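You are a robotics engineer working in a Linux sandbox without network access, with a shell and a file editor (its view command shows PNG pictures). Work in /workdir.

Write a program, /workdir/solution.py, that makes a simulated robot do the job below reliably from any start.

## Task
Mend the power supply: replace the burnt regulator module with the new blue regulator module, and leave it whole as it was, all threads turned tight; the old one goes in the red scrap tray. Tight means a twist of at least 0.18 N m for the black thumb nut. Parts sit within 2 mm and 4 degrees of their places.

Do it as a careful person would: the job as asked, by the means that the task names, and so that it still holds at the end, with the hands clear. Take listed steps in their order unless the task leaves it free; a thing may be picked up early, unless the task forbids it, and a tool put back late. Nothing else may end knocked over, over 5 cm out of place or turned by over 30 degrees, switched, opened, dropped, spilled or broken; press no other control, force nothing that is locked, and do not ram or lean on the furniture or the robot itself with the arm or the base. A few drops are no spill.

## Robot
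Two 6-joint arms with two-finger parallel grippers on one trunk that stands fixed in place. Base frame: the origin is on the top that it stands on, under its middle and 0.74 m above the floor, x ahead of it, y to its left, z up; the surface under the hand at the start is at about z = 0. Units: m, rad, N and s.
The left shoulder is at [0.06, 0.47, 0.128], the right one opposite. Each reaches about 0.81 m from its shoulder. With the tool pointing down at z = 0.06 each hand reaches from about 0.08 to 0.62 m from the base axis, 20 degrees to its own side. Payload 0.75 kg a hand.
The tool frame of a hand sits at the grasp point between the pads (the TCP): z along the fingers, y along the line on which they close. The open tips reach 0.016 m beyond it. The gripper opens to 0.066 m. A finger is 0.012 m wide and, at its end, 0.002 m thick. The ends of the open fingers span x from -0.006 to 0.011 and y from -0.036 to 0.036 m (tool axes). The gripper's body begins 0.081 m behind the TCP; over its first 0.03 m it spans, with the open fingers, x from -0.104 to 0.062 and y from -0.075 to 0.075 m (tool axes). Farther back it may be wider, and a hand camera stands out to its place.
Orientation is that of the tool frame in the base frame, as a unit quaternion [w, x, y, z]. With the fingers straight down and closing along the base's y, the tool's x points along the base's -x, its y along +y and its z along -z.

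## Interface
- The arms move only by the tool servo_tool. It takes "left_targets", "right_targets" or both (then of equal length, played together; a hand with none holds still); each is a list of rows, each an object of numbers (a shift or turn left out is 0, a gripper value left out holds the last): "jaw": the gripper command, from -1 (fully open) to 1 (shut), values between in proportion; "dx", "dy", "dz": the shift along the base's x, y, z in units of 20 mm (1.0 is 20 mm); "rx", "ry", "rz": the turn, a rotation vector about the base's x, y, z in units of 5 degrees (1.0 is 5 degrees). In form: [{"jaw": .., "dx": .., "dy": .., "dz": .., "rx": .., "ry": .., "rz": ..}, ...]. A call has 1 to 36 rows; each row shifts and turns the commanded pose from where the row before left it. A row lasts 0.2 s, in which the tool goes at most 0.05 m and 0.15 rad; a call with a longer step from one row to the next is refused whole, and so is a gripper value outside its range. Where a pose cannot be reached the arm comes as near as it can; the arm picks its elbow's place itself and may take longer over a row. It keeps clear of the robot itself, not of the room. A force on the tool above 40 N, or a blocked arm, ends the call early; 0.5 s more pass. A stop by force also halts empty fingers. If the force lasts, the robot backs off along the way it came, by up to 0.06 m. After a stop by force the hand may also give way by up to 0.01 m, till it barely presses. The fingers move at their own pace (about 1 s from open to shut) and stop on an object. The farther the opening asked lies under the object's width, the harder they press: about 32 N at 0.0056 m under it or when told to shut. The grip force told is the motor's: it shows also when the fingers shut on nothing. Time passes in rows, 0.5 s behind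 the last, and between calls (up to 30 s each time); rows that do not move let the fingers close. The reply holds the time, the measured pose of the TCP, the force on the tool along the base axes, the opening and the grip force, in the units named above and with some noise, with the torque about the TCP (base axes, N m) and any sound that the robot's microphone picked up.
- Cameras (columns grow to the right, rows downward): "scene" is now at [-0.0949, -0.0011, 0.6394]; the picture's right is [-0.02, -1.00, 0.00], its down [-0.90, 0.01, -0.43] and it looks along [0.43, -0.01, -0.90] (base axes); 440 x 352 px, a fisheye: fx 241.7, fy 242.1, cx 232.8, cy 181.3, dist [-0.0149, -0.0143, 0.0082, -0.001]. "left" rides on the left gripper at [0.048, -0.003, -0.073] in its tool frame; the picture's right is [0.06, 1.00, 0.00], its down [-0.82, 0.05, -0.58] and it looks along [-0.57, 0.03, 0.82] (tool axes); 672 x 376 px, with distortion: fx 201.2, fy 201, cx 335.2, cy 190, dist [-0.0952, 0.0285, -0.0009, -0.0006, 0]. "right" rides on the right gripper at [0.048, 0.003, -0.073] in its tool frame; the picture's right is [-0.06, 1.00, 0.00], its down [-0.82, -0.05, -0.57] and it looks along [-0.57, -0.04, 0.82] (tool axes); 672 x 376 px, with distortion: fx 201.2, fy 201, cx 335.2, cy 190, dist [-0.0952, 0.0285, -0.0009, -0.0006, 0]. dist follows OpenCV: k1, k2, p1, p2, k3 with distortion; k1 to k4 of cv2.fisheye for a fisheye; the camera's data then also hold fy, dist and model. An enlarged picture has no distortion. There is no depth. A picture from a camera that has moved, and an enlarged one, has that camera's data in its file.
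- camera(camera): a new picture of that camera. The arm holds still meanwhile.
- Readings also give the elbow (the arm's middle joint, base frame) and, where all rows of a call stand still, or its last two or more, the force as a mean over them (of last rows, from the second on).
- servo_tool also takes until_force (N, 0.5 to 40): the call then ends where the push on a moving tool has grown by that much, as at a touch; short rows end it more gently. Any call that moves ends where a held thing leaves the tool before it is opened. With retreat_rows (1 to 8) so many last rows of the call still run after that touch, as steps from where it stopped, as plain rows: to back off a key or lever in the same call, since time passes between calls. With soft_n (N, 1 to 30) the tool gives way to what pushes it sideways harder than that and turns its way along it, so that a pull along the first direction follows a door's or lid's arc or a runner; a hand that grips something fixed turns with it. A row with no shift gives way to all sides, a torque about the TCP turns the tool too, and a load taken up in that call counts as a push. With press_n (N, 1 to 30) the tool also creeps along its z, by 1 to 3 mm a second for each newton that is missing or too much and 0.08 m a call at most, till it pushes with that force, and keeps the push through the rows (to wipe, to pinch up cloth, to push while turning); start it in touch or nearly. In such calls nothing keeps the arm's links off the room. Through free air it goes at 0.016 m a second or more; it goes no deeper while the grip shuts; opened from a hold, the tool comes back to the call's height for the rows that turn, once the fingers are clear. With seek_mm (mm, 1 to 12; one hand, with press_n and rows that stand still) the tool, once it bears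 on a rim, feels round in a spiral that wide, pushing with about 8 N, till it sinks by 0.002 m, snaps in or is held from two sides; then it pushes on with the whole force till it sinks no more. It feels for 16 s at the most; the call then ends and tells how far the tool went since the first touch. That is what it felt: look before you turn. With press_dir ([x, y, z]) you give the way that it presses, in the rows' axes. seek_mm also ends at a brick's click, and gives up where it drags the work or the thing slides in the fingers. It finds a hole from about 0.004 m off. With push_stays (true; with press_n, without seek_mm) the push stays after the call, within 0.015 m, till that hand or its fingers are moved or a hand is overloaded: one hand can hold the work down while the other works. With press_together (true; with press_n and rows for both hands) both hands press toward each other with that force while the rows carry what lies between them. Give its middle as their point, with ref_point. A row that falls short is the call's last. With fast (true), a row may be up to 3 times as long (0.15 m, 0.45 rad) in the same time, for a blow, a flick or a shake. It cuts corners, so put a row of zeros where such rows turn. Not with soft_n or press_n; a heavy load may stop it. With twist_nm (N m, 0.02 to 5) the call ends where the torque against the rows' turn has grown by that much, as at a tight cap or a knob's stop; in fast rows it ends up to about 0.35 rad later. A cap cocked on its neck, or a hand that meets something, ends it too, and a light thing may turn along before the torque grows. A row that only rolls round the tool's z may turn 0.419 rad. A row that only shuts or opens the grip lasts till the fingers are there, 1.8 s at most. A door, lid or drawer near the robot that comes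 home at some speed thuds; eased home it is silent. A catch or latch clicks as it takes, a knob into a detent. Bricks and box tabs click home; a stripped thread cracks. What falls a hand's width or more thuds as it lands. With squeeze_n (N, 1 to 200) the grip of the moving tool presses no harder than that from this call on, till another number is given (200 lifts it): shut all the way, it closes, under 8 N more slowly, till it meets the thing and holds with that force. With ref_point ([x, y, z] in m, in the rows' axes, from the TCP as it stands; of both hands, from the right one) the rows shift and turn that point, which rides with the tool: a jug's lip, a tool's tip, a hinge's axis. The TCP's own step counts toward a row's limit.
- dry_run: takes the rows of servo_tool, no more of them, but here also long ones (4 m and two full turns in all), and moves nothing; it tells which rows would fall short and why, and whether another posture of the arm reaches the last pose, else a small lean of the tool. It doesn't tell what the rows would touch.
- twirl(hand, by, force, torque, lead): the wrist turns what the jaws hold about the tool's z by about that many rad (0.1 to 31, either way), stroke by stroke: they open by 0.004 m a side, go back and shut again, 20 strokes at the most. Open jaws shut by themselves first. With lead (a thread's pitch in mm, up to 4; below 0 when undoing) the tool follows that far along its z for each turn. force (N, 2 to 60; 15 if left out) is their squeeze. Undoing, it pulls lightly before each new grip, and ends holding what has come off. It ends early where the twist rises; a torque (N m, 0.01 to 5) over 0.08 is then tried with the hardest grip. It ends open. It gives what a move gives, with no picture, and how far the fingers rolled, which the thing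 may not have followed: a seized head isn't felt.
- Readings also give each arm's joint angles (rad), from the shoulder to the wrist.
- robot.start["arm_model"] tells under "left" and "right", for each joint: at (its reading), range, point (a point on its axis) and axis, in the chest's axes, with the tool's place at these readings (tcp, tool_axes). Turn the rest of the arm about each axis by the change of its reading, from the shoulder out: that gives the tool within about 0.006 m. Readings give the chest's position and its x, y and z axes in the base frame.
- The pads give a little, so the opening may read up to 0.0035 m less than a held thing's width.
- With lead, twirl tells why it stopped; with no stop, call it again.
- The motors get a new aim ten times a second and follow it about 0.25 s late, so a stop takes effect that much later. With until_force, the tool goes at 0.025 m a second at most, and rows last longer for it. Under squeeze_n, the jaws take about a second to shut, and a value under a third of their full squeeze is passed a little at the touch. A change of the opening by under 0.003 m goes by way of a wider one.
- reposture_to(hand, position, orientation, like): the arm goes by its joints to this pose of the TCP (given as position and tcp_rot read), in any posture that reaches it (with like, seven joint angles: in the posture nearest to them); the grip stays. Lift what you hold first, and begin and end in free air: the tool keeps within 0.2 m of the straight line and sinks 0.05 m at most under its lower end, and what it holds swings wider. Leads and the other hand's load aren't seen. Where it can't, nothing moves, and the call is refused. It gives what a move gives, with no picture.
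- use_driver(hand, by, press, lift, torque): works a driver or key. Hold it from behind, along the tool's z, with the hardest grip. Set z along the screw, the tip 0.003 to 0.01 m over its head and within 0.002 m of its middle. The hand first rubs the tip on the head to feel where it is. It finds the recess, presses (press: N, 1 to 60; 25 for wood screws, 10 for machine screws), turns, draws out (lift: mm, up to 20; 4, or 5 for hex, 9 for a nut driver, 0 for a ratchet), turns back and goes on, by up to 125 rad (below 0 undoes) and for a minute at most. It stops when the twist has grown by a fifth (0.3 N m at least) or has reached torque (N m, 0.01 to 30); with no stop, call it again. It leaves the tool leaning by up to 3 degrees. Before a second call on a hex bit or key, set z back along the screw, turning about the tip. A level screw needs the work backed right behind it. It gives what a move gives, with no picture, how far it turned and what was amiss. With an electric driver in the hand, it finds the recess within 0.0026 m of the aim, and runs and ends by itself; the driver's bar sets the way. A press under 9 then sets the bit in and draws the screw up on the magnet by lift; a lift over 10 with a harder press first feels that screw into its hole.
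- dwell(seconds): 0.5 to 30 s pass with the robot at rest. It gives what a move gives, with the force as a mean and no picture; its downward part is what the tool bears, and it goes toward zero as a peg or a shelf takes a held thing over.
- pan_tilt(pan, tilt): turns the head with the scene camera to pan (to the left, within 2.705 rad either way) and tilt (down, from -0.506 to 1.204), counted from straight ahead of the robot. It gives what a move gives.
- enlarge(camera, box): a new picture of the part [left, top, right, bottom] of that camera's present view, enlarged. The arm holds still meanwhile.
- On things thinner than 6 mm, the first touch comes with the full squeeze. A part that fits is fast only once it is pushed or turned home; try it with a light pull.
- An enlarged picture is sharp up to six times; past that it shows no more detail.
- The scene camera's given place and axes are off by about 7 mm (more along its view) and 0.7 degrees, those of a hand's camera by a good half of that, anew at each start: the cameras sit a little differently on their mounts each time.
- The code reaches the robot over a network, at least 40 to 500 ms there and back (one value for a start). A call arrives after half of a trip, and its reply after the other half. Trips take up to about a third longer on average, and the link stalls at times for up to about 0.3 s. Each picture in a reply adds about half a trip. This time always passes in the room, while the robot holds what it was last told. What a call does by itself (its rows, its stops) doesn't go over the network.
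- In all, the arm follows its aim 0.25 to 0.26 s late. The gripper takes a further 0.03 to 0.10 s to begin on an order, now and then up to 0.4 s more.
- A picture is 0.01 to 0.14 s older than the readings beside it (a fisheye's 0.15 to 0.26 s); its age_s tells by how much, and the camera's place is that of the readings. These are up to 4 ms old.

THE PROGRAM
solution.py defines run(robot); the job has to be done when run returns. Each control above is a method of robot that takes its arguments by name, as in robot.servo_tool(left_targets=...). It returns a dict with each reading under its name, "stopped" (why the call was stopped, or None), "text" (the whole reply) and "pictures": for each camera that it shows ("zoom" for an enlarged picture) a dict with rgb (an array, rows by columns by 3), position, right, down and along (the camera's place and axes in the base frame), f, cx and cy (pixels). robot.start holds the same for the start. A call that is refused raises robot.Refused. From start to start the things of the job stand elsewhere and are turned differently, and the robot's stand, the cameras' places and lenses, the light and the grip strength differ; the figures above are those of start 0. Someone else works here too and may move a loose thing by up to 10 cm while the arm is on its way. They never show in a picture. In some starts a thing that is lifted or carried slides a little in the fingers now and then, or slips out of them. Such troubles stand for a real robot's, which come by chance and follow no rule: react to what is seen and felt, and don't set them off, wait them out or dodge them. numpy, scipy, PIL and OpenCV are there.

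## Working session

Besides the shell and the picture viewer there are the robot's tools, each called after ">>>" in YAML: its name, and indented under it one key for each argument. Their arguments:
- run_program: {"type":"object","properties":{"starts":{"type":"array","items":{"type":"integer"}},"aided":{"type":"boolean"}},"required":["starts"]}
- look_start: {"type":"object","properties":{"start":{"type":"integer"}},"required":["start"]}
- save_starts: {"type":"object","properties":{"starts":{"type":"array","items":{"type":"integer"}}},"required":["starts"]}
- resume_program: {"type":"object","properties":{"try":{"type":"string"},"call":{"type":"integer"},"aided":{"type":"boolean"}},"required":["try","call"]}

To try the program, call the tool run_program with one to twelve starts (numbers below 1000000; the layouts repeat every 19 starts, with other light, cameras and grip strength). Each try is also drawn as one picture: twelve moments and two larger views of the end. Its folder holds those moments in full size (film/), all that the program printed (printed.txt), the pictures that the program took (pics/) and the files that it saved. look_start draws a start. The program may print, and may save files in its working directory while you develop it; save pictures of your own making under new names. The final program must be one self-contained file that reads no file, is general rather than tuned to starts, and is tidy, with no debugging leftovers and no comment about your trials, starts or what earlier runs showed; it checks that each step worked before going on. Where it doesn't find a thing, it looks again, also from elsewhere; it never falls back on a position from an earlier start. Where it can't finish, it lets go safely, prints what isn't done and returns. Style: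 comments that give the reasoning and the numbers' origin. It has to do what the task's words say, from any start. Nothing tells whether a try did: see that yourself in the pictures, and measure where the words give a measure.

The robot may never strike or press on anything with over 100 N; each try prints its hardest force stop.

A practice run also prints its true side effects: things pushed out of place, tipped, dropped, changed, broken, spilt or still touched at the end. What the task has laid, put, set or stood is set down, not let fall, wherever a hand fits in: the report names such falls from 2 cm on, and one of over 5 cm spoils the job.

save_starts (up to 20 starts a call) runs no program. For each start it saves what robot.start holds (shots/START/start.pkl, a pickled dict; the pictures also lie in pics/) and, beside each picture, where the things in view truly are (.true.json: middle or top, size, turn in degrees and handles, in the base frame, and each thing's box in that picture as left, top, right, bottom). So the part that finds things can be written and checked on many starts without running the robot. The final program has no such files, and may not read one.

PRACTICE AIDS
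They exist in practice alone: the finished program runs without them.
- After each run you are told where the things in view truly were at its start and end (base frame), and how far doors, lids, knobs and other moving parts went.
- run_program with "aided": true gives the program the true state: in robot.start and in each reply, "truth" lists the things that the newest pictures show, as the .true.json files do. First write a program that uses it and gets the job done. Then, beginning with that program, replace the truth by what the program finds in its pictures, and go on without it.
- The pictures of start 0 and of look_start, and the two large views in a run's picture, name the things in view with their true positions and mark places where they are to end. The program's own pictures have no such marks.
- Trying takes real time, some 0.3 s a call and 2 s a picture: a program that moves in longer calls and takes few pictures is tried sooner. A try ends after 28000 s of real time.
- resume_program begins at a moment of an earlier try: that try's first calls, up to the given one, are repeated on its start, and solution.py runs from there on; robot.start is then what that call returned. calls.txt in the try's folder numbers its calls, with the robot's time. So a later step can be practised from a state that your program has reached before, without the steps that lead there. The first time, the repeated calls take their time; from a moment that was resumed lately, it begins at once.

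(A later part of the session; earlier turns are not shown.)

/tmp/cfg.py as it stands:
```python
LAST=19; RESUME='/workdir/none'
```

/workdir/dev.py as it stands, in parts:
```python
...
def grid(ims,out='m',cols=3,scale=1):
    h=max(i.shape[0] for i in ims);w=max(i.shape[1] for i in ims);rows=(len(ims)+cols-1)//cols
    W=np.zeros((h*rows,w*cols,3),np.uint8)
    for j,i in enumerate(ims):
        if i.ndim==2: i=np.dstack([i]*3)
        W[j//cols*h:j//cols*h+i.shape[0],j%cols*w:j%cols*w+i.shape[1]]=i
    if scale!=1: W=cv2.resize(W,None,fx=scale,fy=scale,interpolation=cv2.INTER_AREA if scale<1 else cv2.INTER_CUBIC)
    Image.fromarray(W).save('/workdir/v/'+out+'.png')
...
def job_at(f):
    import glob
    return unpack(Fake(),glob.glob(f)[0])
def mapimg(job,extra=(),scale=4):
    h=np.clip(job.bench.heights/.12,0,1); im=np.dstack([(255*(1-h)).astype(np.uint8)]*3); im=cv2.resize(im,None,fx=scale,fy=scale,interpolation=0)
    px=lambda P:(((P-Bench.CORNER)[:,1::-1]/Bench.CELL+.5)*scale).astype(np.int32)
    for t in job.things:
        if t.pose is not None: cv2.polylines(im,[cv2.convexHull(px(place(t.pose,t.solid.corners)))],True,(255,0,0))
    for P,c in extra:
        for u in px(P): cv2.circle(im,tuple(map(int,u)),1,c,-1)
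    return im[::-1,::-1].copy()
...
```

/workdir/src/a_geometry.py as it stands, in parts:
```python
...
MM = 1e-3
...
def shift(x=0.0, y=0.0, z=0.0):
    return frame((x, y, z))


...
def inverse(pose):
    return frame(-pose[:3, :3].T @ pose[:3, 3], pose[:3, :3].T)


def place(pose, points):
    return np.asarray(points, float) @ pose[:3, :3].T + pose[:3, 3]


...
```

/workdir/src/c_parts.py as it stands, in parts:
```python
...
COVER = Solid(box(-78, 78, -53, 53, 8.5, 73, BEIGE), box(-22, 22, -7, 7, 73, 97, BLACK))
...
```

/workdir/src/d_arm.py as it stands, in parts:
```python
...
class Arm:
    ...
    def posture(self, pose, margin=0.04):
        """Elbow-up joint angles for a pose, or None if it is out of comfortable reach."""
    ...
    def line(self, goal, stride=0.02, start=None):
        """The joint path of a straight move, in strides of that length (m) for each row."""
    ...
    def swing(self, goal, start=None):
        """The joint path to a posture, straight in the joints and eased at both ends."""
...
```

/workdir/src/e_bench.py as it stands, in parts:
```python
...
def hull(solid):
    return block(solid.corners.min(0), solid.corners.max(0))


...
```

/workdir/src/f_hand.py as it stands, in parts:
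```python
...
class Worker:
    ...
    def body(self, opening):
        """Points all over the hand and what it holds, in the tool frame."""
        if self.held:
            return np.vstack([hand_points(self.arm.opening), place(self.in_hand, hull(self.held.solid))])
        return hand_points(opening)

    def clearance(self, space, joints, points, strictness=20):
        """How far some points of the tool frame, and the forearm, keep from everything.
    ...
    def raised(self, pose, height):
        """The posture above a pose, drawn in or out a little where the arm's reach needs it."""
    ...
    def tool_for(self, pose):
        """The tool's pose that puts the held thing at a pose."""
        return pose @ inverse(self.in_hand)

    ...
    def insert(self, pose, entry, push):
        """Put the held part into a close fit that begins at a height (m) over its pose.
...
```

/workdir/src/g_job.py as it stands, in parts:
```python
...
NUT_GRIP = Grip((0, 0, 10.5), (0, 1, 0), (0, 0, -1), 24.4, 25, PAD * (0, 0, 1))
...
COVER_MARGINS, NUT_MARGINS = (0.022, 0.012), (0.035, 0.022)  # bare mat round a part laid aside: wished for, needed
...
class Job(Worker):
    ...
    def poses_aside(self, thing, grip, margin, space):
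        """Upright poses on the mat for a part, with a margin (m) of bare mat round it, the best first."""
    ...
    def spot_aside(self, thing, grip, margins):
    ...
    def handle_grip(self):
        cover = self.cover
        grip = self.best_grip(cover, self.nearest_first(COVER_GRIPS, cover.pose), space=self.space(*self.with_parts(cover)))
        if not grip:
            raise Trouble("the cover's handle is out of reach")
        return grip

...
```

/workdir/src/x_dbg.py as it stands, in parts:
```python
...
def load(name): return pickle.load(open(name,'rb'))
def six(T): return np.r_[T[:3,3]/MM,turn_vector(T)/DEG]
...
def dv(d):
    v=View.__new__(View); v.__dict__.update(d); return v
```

>>> run_program:
  starts: [10,12,13,14,15,16,17,18]
  aided: true

```text
start 10: the program ran to its end; ended at 1717 s after 976 calls; force stops 0; side effects: none; picture: runs/053_start10/film.png
truly, at the start (base frame, m): power supply chassis middle [0.202, 0.102, 0.042], turned -54.0 degrees; power supply cover middle [0.202, 0.102, 0.053], turned -54.0 degrees; blue regulator module middle [0.409, 0.232, 0.01], turned 0.0 degrees; black thumb nut middle [0.168, 0.149, 0.079], turned -54.0 degrees; black thumb nut middle [0.235, 0.055, 0.079], turned -54.0 degrees; red scrap tray top [0.417, 0.105, 0.004], turned -78.0 degrees; holding bar middle [0.34, -0.423, 0.018], turned -90.0 degrees; pink bar rest middle [0.34, -0.423, 0.007], turned -90.0 degrees; pink module holder middle [0.408, 0.287, 0.011], turned -105.0 degrees; computer leaflet middle [0.614, -0.298, 0.133], turned -90.0 degrees; power supply leaflet middle [0.63, 0.242, 0.133], turned -79.0 degrees; red scrap tray middle [0.417, 0.105, 0.014], turned 102.0 degrees; green blade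 fuse middle [0.452, -0.172, 0.024], turned -90.0 degrees; program card middle [0.394, -0.127, 0.044], turned -90.0 degrees; sound card middle [0.362, -0.127, 0.044], turned -90.0 degrees; processor card middle [0.33, -0.127, 0.044], turned -90.0 degrees
truly, at the end (base frame, m): power supply chassis middle [0.201, 0.1, 0.042], turned -52.0 degrees; power supply cover middle [0.201, 0.1, 0.053], turned -52.0 degrees; blue regulator module middle [0.222, 0.082, 0.042], turned -52.0 degrees; black thumb nut middle [0.165, 0.146, 0.079], turned 65.0 degrees; black thumb nut middle [0.237, 0.055, 0.079], turned 162.0 degrees; burnt regulator module middle [0.405, 0.085, 0.022], turned 178.0 degrees; red scrap tray top [0.417, 0.104, 0.004], turned -78.0 degrees; red scrap tray middle [0.417, 0.104, 0.014], turned 102.0 degrees; holding bar middle [0.34, -0.423, 0.018], turned -90.0 degrees; pink module holder middle [0.432, 0.302, 0.011], turned -103.0 degrees; pink bar rest middle [0.34, -0.423, 0.007], turned -90.0 degrees; power supply leaflet middle [0.633, 0.242, 0.133], turned -80.0 degrees; spacer sleeve middle [0.452, -0.078, 0.046], turned 90.0 degrees; video card middle [0.266, -0.127, 0.044], turned -90.0 degrees; serial card middle [0.298, -0.127, 0.044], turned -90.0 degrees; memory card middle [0.234, -0.127, 0.044], turned -90.0 degrees
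trouble: the new module is not where it was
looking for the new module again
trouble: the cover slipped out of the fingers
looking for the cover again
a thumb nut is tightened to 0.29 N m
a thumb nut is tightened to 0.33 N m

start 12: the program ran to its end; ended at 1459 s after 840 calls; force stops 0; side effects: none; picture: runs/053_start12/film.png
truly, at the start (base frame, m): power supply chassis middle [0.315, 0.053, 0.042], turned -137.0 degrees; power supply cover middle [0.315, 0.053, 0.053], turned -137.0 degrees; blue regulator module middle [0.143, 0.302, 0.01], turned -143.0 degrees; black thumb nut middle [0.358, 0.092, 0.079], turned -137.0 degrees; black thumb nut middle [0.273, 0.013, 0.079], turned -137.0 degrees; red scrap tray top [0.407, 0.221, 0.004], turned 81.0 degrees; sound card middle [0.362, -0.127, 0.044], turned -90.0 degrees; processor card middle [0.33, -0.127, 0.044], turned -90.0 degrees; program card middle [0.394, -0.127, 0.044], turned -90.0 degrees; serial card middle [0.298, -0.127, 0.044], turned -90.0 degrees; video card middle [0.266, -0.127, 0.044], turned -90.0 degrees; spacer sleeve middle [0.452, -0.078, 0.046], turned 90.0 degrees; spacer sleeve middle [0.452, -0.124, 0.046], turned 90.0 degrees; memory card middle [0.234, -0.127, 0.044], turned -90.0 degrees; pink card holder middle [0.315, -0.127, 0.018], turned -90.0 degrees; green blade fuse middle [0.452, -0.172, 0.024], turned -90.0 degrees
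truly, at the end (base frame, m): power supply chassis middle [0.315, 0.059, 0.042], turned -135.0 degrees; power supply cover middle [0.316, 0.059, 0.053], turned -135.0 degrees; blue regulator module middle [0.299, 0.036, 0.041], turned -135.0 degrees; black thumb nut middle [0.356, 0.1, 0.079], turned -85.0 degrees; black thumb nut middle [0.274, 0.018, 0.079], turned -136.0 degrees; burnt regulator module middle [0.409, 0.24, 0.014], turned -83.0 degrees; red scrap tray top [0.409, 0.222, 0.004], turned 81.0 degrees; pink module holder middle [0.285, 0.265, 0.011], turned -90.0 degrees; red scrap tray middle [0.409, 0.222, 0.014], turned -99.0 degrees; holding bar middle [0.34, -0.423, 0.018], turned -90.0 degrees; pink bar rest middle [0.34, -0.423, 0.007], turned -90.0 degrees; power supply leaflet middle [0.613, 0.218, 0.133], turned -102.0 degrees; spacer sleeve middle [0.452, -0.078, 0.046], turned 90.0 degrees; video card middle [0.266, -0.127, 0.044], turned -90.0 degrees; serial card middle [0.298, -0.127, 0.044], turned -90.0 degrees; memory card middle [0.234, -0.127, 0.044], turned -90.0 degrees
trouble: a thumb nut sits badly in the fingers
trouble: a thumb nut sits badly in the fingers
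a thumb nut is tightened to 0.31 N m
a thumb nut is tightened to 0.28 N m

start 13: the program ran to its end; ended at 1193 s after 715 calls; force stops 0; side effects: none; picture: runs/053_start13/film.png
truly, at the start (base frame, m): power supply chassis middle [0.327, 0.061, 0.042], turned -88.0 degrees; power supply cover middle [0.327, 0.061, 0.053], turned -88.0 degrees; blue regulator module middle [0.15, 0.204, 0.01], turned -133.0 degrees; black thumb nut middle [0.325, 0.119, 0.079], turned -88.0 degrees; black thumb nut middle [0.329, 0.003, 0.079], turned -88.0 degrees; red scrap tray top [0.412, 0.215, 0.004], turned 97.0 degrees; serial card middle [0.298, -0.127, 0.044], turned -90.0 degrees; video card middle [0.266, -0.127, 0.044], turned -90.0 degrees; processor card middle [0.33, -0.127, 0.044], turned -90.0 degrees; memory card middle [0.234, -0.127, 0.044], turned -90.0 degrees; sound card middle [0.362, -0.127, 0.044], turned -90.0 degrees; power supply leaflet middle [0.594, 0.274, 0.133], turned -92.0 degrees; program card middle [0.394, -0.127, 0.044], turned -90.0 degrees; pink card holder middle [0.315, -0.127, 0.018], turned -90.0 degrees; spacer sleeve middle [0.452, -0.078, 0.046], turned 90.0 degrees; red scrap tray middle [0.412, 0.215, 0.014], turned -83.0 degrees
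truly, at the end (base frame, m): power supply chassis middle [0.314, 0.073, 0.042], turned -90.0 degrees; power supply cover middle [0.314, 0.074, 0.053], turned -90.0 degrees; black thumb nut middle [0.314, 0.131, 0.079], turned 55.0 degrees; black thumb nut middle [0.314, 0.015, 0.079], turned 129.0 degrees; burnt regulator module middle [0.406, 0.235, 0.014], turned -62.0 degrees; red scrap tray top [0.414, 0.216, 0.004], turned 97.0 degrees; pink module holder middle [0.285, 0.265, 0.011], turned -90.0 degrees; red scrap tray middle [0.414, 0.216, 0.014], turned -83.0 degrees; holding bar middle [0.34, -0.423, 0.018], turned -90.0 degrees; pink bar rest middle [0.34, -0.423, 0.007], turned -90.0 degrees; power supply leaflet middle [0.594, 0.274, 0.133], turned -92.0 degrees; spacer sleeve middle [0.452, -0.078, 0.046], turned 90.0 degrees; video card middle [0.266, -0.127, 0.044], turned -90.0 degrees; serial card middle [0.298, -0.127, 0.044], turned -90.0 degrees; memory card middle [0.234, -0.127, 0.044], turned -90.0 degrees; processor card middle [0.33, -0.127, 0.044], turned -90.0 degrees
a thumb nut is tightened to 0.26 N m
a thumb nut is tightened to 0.34 N m

start 14: the program ran to its end; ended at 582 s after 382 calls; force stops 0; side effects: none; picture: runs/053_start14/film.png
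truly, at the start (base frame, m): power supply chassis middle [0.246, 0.155, 0.042], turned -84.0 degrees; power supply cover middle [0.246, 0.155, 0.053], turned -84.0 degrees; blue regulator module middle [0.397, 0.144, 0.01], turned 145.0 degrees; black thumb nut middle [0.241, 0.212, 0.079], turned -84.0 degrees; black thumb nut middle [0.252, 0.097, 0.079], turned -84.0 degrees; red scrap tray top [0.352, 0.368, 0.004], turned 129.0 degrees; holding bar middle [0.29, -0.323, 0.018], turned -90.0 degrees; pink bar rest middle [0.29, -0.323, 0.007], turned -90.0 degrees; red scrap tray middle [0.352, 0.368, 0.014], turned -51.0 degrees; pink module holder middle [0.235, 0.365, 0.011], turned -90.0 degrees; power supply leaflet middle [0.583, 0.319, 0.133], turned -98.0 degrees; computer leaflet middle [0.564, -0.198, 0.133], turned -90.0 degrees; green blade fuse middle [0.402, -0.072, 0.024], turned -90.0 degrees
truly, at the end (base frame, m): power supply chassis middle [0.245, 0.158, 0.042], turned -84.0 degrees; power supply cover middle [0.245, 0.158, 0.053], turned -84.0 degrees; blue regulator module middle [0.114, 0.105, 0.018], turned 46.0 degrees; black thumb nut middle [0.352, 0.168, 0.007], turned -52.0 degrees; black thumb nut middle [0.371, 0.227, 0.007], turned -64.0 degrees; red scrap tray top [0.352, 0.368, 0.004], turned 129.0 degrees; video card middle [0.216, -0.027, 0.044], turned -90.0 degrees; serial card middle [0.248, -0.027, 0.044], turned -90.0 degrees; memory card middle [0.184, -0.027, 0.044], turned -90.0 degrees; processor card middle [0.28, -0.027, 0.044], turned -90.0 degrees; holding bar middle [0.29, -0.323, 0.018], turned -90.0 degrees; sound card middle [0.312, -0.027, 0.044], turned -90.0 degrees; program card middle [0.344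, -0.027, 0.044], turned -90.0 degrees; pink bar rest middle [0.29, -0.323, 0.007], turned -90.0 degrees; spacer sleeve middle [0.402, 0.022, 0.046], turned 90.0 degrees; pink card holder middle [0.265, -0.027, 0.018], turned -90.0 degrees
trouble: there is no room to turn the new module
trouble: the new module is not where it was
trouble: there is no room to lay the cover aside
trouble: there is no room to lay the cover aside
trouble: there is no room to lay the cover aside
trouble: there is no room to lay the cover aside
trouble: there is no room to lay the cover aside
trouble: there is no room to lay the cover aside
FAILED 5 lift the cover off 382 Trouble('gave up')

start 15: the program ran to its end; ended at 1738 s after 1267 calls; force stops 0; side effects: none; picture: runs/053_start15/film.png
truly, at the start (base frame, m): power supply chassis middle [0.29, 0.037, 0.042], turned -88.0 degrees; power supply cover middle [0.29, 0.037, 0.053], turned -88.0 degrees; blue regulator module middle [0.437, 0.025, 0.01], turned 91.0 degrees; black thumb nut middle [0.288, 0.095, 0.079], turned -88.0 degrees; black thumb nut middle [0.292, -0.021, 0.079], turned -88.0 degrees; red scrap tray top [0.419, 0.23, 0.004], turned -84.0 degrees; serial card middle [0.298, -0.127, 0.044], turned -90.0 degrees; video card middle [0.266, -0.127, 0.044], turned -90.0 degrees; processor card middle [0.33, -0.127, 0.044], turned -90.0 degrees; memory card middle [0.234, -0.127, 0.044], turned -90.0 degrees; sound card middle [0.362, -0.127, 0.044], turned -90.0 degrees; program card middle [0.394, -0.127, 0.044], turned -90.0 degrees; pink module holder middle [0.285, 0.266, 0.011], turned -90.0 degrees; pink card holder middle [0.315, -0.127, 0.018], turned -90.0 degrees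; red scrap tray middle [0.419, 0.23, 0.014], turned 96.0 degrees; spacer sleeve middle [0.452, -0.077, 0.046], turned 90.0 degrees
truly, at the end (base frame, m): power supply chassis middle [0.284, 0.043, 0.042], turned -89.0 degrees; power supply cover middle [0.284, 0.044, 0.053], turned -89.0 degrees; blue regulator module middle [0.289, 0.015, 0.042], turned -90.0 degrees; black thumb nut middle [0.283, 0.101, 0.079], turned -132.0 degrees; black thumb nut middle [0.284, -0.015, 0.079], turned 76.0 degrees; burnt regulator module middle [0.423, 0.219, 0.022], turned -167.0 degrees; red scrap tray top [0.419, 0.23, 0.004], turned -84.0 degrees; pink module holder middle [0.285, 0.266, 0.011], turned -90.0 degrees; red scrap tray middle [0.419, 0.23, 0.014], turned 96.0 degrees; holding bar middle [0.34, -0.422, 0.018], turned -90.0 degrees; pink bar rest middle [0.34, -0.422, 0.007], turned -90.0 degrees; power supply leaflet middle [0.623, 0.21, 0.133], turned -86.0 degrees; spacer sleeve middle [0.452, -0.077, 0.046], turned 90.0 degrees; serial card middle [0.298, -0.127, 0.044], turned -90.0 degrees; processor card middle [0.33, -0.127, 0.044], turned -90.0 degrees; video card middle [0.266, -0.127, 0.044], turned -90.0 degrees
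trouble: a thumb nut does not go into its place
trouble: a thumb nut does not go into its place
a thumb nut is tightened to 0.31 N m
a thumb nut is tightened to 0.34 N m

start 16: the program ran to its end; ended at 615 s after 349 calls; force stops 0; side effects: psu nut is still touched; picture: runs/053_start16/film.png
truly, at the start (base frame, m): power supply chassis middle [0.211, 0.09, 0.042], turned -105.0 degrees; power supply cover middle [0.211, 0.09, 0.053], turned -105.0 degrees; blue regulator module middle [0.363, 0.157, 0.01], turned -150.0 degrees; black thumb nut middle [0.227, 0.146, 0.079], turned -105.0 degrees; black thumb nut middle [0.196, 0.034, 0.079], turned -105.0 degrees; red scrap tray top [0.381, 0.288, 0.004], turned 103.0 degrees; holding bar middle [0.29, -0.423, 0.018], turned -90.0 degrees; pink bar rest middle [0.29, -0.423, 0.007], turned -90.0 degrees; computer leaflet middle [0.564, -0.298, 0.133], turned -90.0 degrees; red scrap tray middle [0.381, 0.288, 0.014], turned -77.0 degrees; power supply leaflet middle [0.577, 0.258, 0.133], turned -87.0 degrees; pink module holder middle [0.235, 0.265, 0.011], turned -90.0 degrees; green blade fuse middle [0.402, -0.172, 0.024], turned -90.0 degrees; program card middle [0.344, -0.127, 0.044], turned -90.0 degrees; spacer sleeve middle [0.402, -0.124, 0.046], turned 90.0 degrees; sound card middle [0.312, -0.127, 0.044], turned -90.0 degrees
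truly, at the end (base frame, m): power supply chassis middle [0.208, 0.095, 0.042], turned -105.0 degrees; power supply cover middle [0.208, 0.095, 0.053], turned -105.0 degrees; blue regulator module middle [0.371, 0.057, 0.018], turned -16.0 degrees; black thumb nut middle [0.222, 0.151, 0.12], turned 24.0 degrees; black thumb nut middle [0.068, 0.139, 0.007], turned -113.0 degrees; red scrap tray top [0.381, 0.288, 0.004], turned 103.0 degrees; pink module holder middle [0.235, 0.265, 0.011], turned -90.0 degrees; red scrap tray middle [0.381, 0.288, 0.014], turned -77.0 degrees; holding bar middle [0.29, -0.423, 0.018], turned -90.0 degrees; pink bar rest middle [0.29, -0.423, 0.007], turned -90.0 degrees; video card middle [0.216, -0.127, 0.044], turned -90.0 degrees; serial card middle [0.248, -0.127, 0.044], turned -90.0 degrees; memory card middle [0.184, -0.127, 0.044], turned -90.0 degrees; processor card middle [0.28, -0.127, 0.044], turned -90.0 degrees; sound card middle [0.312, -0.127, 0.044], turned -90.0 degrees; spacer sleeve middle [0.402, -0.078, 0.046], turned 90.0 degrees
trouble: no clear way for the hand
trouble: no clear way for the hand
trouble: no clear way for the hand
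trouble: no clear way for the hand
trouble: no clear way for the hand
trouble: no clear way for the hand
trouble: no clear way for the hand
FAILED 4 undo the second nut 349 Trouble('gave up')

start 17: the program ran to its end; ended at 1294 s after 743 calls; force stops 0; side effects: none; picture: runs/053_start17/film.png
truly, at the start (base frame, m): power supply chassis middle [0.268, 0.11, 0.042], turned -122.0 degrees; power supply cover middle [0.268, 0.11, 0.053], turned -122.0 degrees; blue regulator module middle [0.43, 0.114, 0.01], turned 127.0 degrees; black thumb nut middle [0.299, 0.16, 0.079], turned -122.0 degrees; black thumb nut middle [0.237, 0.061, 0.079], turned -122.0 degrees; red scrap tray top [0.376, 0.328, 0.004], turned 105.0 degrees; holding bar middle [0.34, -0.423, 0.018], turned -90.0 degrees; pink bar rest middle [0.34, -0.423, 0.007], turned -90.0 degrees; computer leaflet middle [0.614, -0.298, 0.133], turned -90.0 degrees; green blade fuse middle [0.452, -0.172, 0.024], turned -90.0 degrees; pink module holder middle [0.285, 0.265, 0.011], turned -90.0 degrees; red scrap tray middle [0.376, 0.328, 0.014], turned -75.0 degrees; program card middle [0.394, -0.127, 0.044], turned -90.0 degrees; sound card middle [0.362, -0.127, 0.044], turned -90.0 degrees; processor card middle [0.33, -0.127, 0.044], turned -90.0 degrees; spacer sleeve middle [0.452, -0.124, 0.046], turned 90.0 degrees
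truly, at the end (base frame, m): power supply chassis middle [0.259, 0.122, 0.042], turned -125.0 degrees; power supply cover middle [0.258, 0.122, 0.053], turned -125.0 degrees; blue regulator module middle [0.247, 0.096, 0.042], turned -125.0 degrees; black thumb nut middle [0.292, 0.169, 0.079], turned -38.0 degrees; black thumb nut middle [0.225, 0.074, 0.079], turned -11.0 degrees; burnt regulator module middle [0.38, 0.32, 0.022], turned -154.0 degrees; red scrap tray top [0.376, 0.328, 0.004], turned 105.0 degrees; pink module holder middle [0.285, 0.265, 0.011], turned -90.0 degrees; red scrap tray middle [0.376, 0.328, 0.014], turned -75.0 degrees; holding bar middle [0.34, -0.423, 0.018], turned -90.0 degrees; pink bar rest middle [0.34, -0.423, 0.007], turned -90.0 degrees; power supply leaflet middle [0.613, 0.196, 0.133], turned -80.0 degrees; spacer sleeve middle [0.452, -0.078, 0.046], turned 90.0 degrees; video card middle [0.266, -0.127, 0.044], turned -90.0 degrees; serial card middle [0.298, -0.127, 0.044], turned -90.0 degrees; memory card middle [0.234, -0.127, 0.044], turned -90.0 degrees
a thumb nut is tightened to 0.31 N m
a thumb nut is tightened to 0.30 N m

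start 18: the program ran to its end; ended at 1442 s after 932 calls; force stops 0; side effects: none; picture: runs/053_start18/film.png
truly, at the start (base frame, m): power supply chassis middle [0.299, 0.044, 0.042], turned -108.0 degrees; power supply cover middle [0.299, 0.044, 0.053], turned -108.0 degrees; blue regulator module middle [0.206, 0.316, 0.01], turned 18.0 degrees; black thumb nut middle [0.317, 0.099, 0.079], turned -108.0 degrees; black thumb nut middle [0.281, -0.011, 0.079], turned -108.0 degrees; red scrap tray top [0.403, 0.241, 0.004], turned -76.0 degrees; serial card middle [0.298, -0.127, 0.044], turned -90.0 degrees; video card middle [0.266, -0.127, 0.044], turned -90.0 degrees; processor card middle [0.33, -0.127, 0.044], turned -90.0 degrees; memory card middle [0.234, -0.127, 0.044], turned -90.0 degrees; sound card middle [0.362, -0.127, 0.044], turned -90.0 degrees; program card middle [0.394, -0.127, 0.044], turned -90.0 degrees; pink card holder middle [0.315, -0.127, 0.018], turned -90.0 degrees; red scrap tray middle [0.403, 0.241, 0.014], turned 104.0 degrees; spacer sleeve middle [0.452, -0.078, 0.046], turned 90.0 degrees; spacer sleeve middle [0.452, -0.124, 0.046], turned 90.0 degrees
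truly, at the end (base frame, m): power supply chassis middle [0.289, 0.058, 0.042], turned -109.0 degrees; power supply cover middle [0.29, 0.058, 0.053], turned -109.0 degrees; blue regulator module middle [0.286, 0.03, 0.042], turned -109.0 degrees; black thumb nut middle [0.308, 0.113, 0.079], turned -43.0 degrees; black thumb nut middle [0.271, 0.003, 0.079], turned 25.0 degrees; burnt regulator module middle [0.407, 0.229, 0.022], turned -160.0 degrees; red scrap tray top [0.403, 0.24, 0.004], turned -76.0 degrees; pink module holder middle [0.283, 0.263, 0.011], turned -89.0 degrees; red scrap tray middle [0.403, 0.24, 0.014], turned 104.0 degrees; holding bar middle [0.34, -0.423, 0.018], turned -90.0 degrees; pink bar rest middle [0.34, -0.423, 0.007], turned -90.0 degrees; power supply leaflet middle [0.617, 0.18, 0.133], turned -87.0 degrees; spacer sleeve middle [0.452, -0.078, 0.046], turned 90.0 degrees; serial card middle [0.298, -0.127, 0.044], turned -90.0 degrees; video card middle [0.266, -0.127, 0.044], turned -90.0 degrees; processor card middle [0.33, -0.127, 0.044], turned -90.0 degrees
trouble: the cover slipped out of the fingers
looking for the cover again
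a thumb nut is tightened to 0.37 N m
a thumb nut is tightened to 0.38 N m
```

```bash
cd /workdir
cat > /tmp/t.py <<'E'
import sys,json; sys.path.insert(0,'/workdir')
from dev import *
job=job_at('runs/053_start16/state04.pkl'); a=job.arm; f=sorted(glob.glob('runs/053_start16/v*.pkl'))[-1]; d=load(f); v=dv(d['view']); a.reading=v.joints; a.opening=v.opening
nut=job.nuts[1]; nut.mount=None; nut.pose=d['pose']; job.held=nut; job.grip=NUT_GRIP; job.in_hand=inverse(a.pose)@nut.pose
pose=job.spot_aside(nut,NUT_GRIP,NUT_MARGINS); goal=shift(z=.025)@job.tool_for(pose); print(six(pose),a.joints,a.posture(goal))
space=job.space(); pts=job.body(a.opening)
for via in ([],[a.posture(job.middle)]):
  for h in (.15,.25):
    try:
        up=a.line(job.raised(a.pose,h)); ac=up[-1:]
        for j in (*via,a.posture(job.raised(goal,h))): ac+=a.swing(j,ac[-1])
        dn=a.line(goal,start=ac[-1])
    except Trouble as e: print(h,e); continue
    print(h,[[round(job.clearance(space,j,pts,1)/MM) for j in p] for p in (up,ac,dn)])
im1=mapimg(job,[(place(goal,pts),(0,0,255))],3)
job=job_at('runs/053_start14/state01.pkl'); job.berths=list(job.poses_aside(job.cover,job.handle_grip(),.015,job.space(job.new))); print(len(job.berths))
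im2=mapimg(job,[(place(p,hull(COVER)),(255,160,0)) for p in job.berths[::3]],3)
job=job_at('runs/053_start14/state05.pkl')
grid([im1,im2,mapimg(job,[],3)])
E
python3 /tmp/t.py | sed 's/np.float64//g'
```

```text
[ -20.    140.      0.     -0.     -0.   -131.58] [1.12 0.04 1.84 0.01 1.28 2.86] [ 1.8   0.11  2.09  0.02  0.93 -0.5 ]
0.15 [[40], [40, 40, 40, 40, 40, 40, 40, 40, 40, 40, 40, 40, 40, 40, 40, 40, 34, 26, 26, 20, 14, 12, 20, 6, 0, 0, 0, 0, 0, 0, 0, 11, 22, 26], [26, 26, 26, 26, 26, 25]]
0.25 [[40, 40, 40, 40, 40, 40], [40, 40, 40, 40, 40, 40, 40, 40, 40, 40, 40, 40, 40, 40, 40, 40, 34, 26, 26, 20, 14, 12, 20, 6, 0, 0, 0, 0, 0, 0, 0, 11, 22, 26], [26, 26, 26, 26, 26, 26, 26, 26, 26, 26, 25]]
0.15 [[40], [40, 40, 40, 40, 40, 40, 40, 40, 40, 40, 40, 40, 40, 40, 40, 40, 40, 40, 40, 40, 40, 40, 40, 40, 40, 40, 40, 40, 40, 40, 40, 40, 40, 40, 40, 40, 40, 18, 0, 0, 0, 0, 14, 26], [26, 26, 26, 26, 26, 25]]
0.25 [[40, 40, 40, 40, 40, 40], [40, 40, 40, 40, 40, 40, 40, 40, 40, 40, 40, 40, 40, 40, 40, 40, 40, 40, 40, 40, 40, 40, 40, 40, 40, 40, 40, 40, 40, 40, 40, 40, 40, 40, 40, 40, 40, 18, 0, 0, 0, 0, 14, 26], [26, 26, 26, 26, 26, 26, 26, 26, 26, 26, 25]]
95
```

View /workdir/v/m.png

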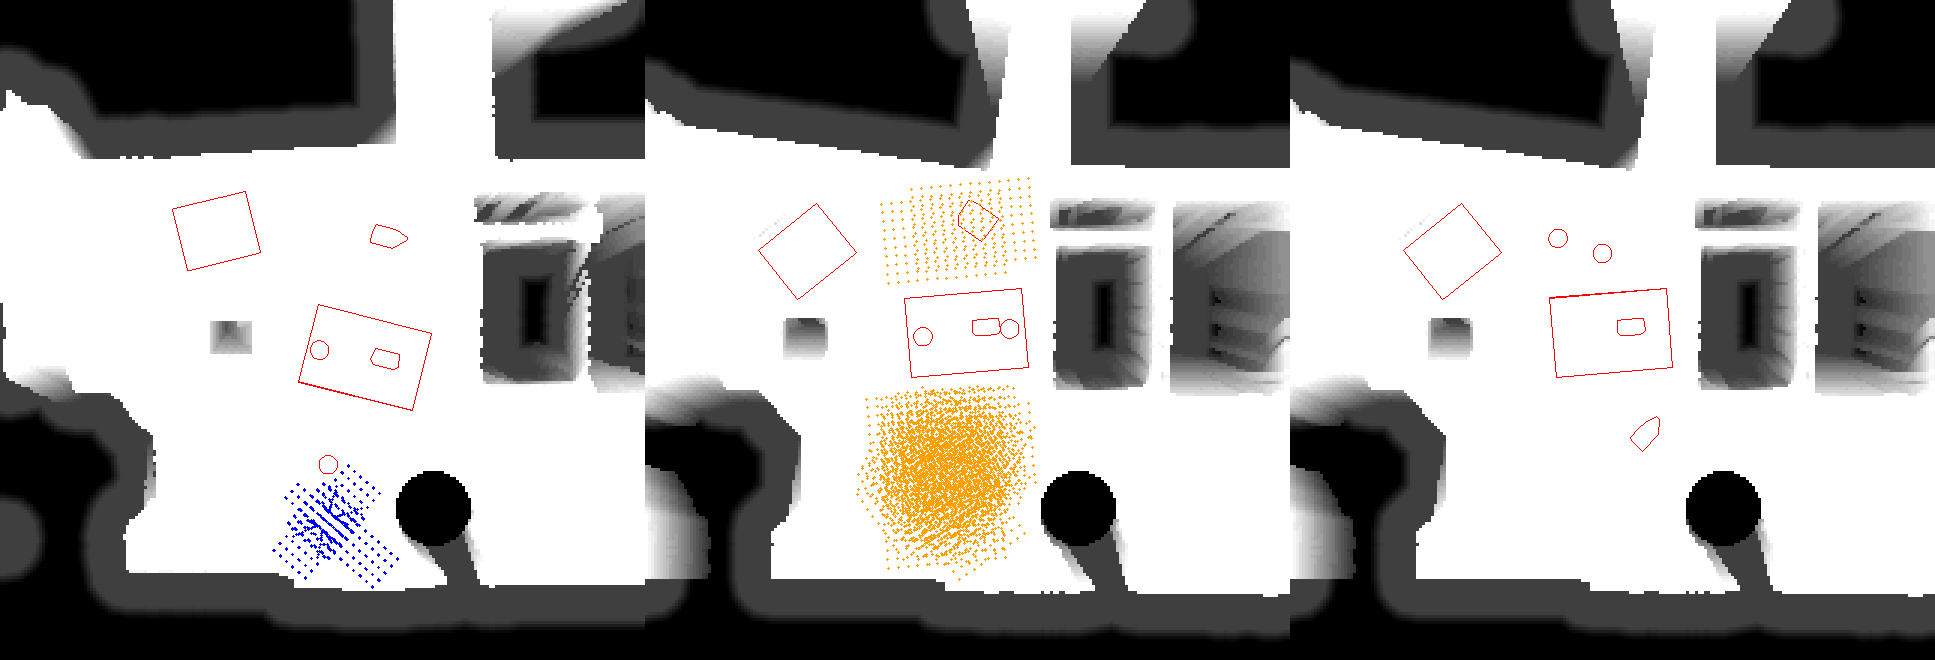

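```bash
cd /workdir && wc -l src/*.py && cat mk.sh build.sh
```

```text
   126 src/a_geometry.py
   272 src/b_vision.py
   153 src/c_parts.py
   298 src/d_arm.py
    19 src/e1.py
    23 src/e2.py
    11 src/e3.py
   110 src/e_bench.py
   465 src/f_hand.py
   696 src/g_job.py
    81 src/x_base.py
    52 src/x_cal.py
    29 src/x_dbg.py
    23 src/x_e10.py
    18 src/x_e11.py
     9 src/x_e12.py
    17 src/x_e13.py
    20 src/x_e20.py
    14 src/x_e21.py
    11 src/x_e22.py
    35 src/x_e23.py
    12 src/x_e30.py
    16 src/x_e31.py
    39 src/x_e4.py
    23 src/x_e40.py
    23 src/x_e41.py
    18 src/x_e5.py
    12 src/x_e50.py
    29 src/x_e6.py
    23 src/x_e7.py
    36 src/x_e8.py
    53 src/x_e9.py
    75 src/x_fit.py
    56 src/x_run.py
    14 src/x_view.py
  2911 total
#!/bin/bash
# mk.sh LAST [resume state file] [extra files]: debug build
cd /workdir; L=$1; R=$2; shift; shift
echo "LAST=$L; RESUME='/workdir/$R'" > /tmp/cfg.py
./build.sh src/x_dbg.py src/x_run.py /tmp/cfg.py "$@"
#!/bin/bash
cd /workdir; cat src/[a-w]_*.py "$@" > solution.py; python3 -c "import ast;ast.parse(open('solution.py').read())"
```

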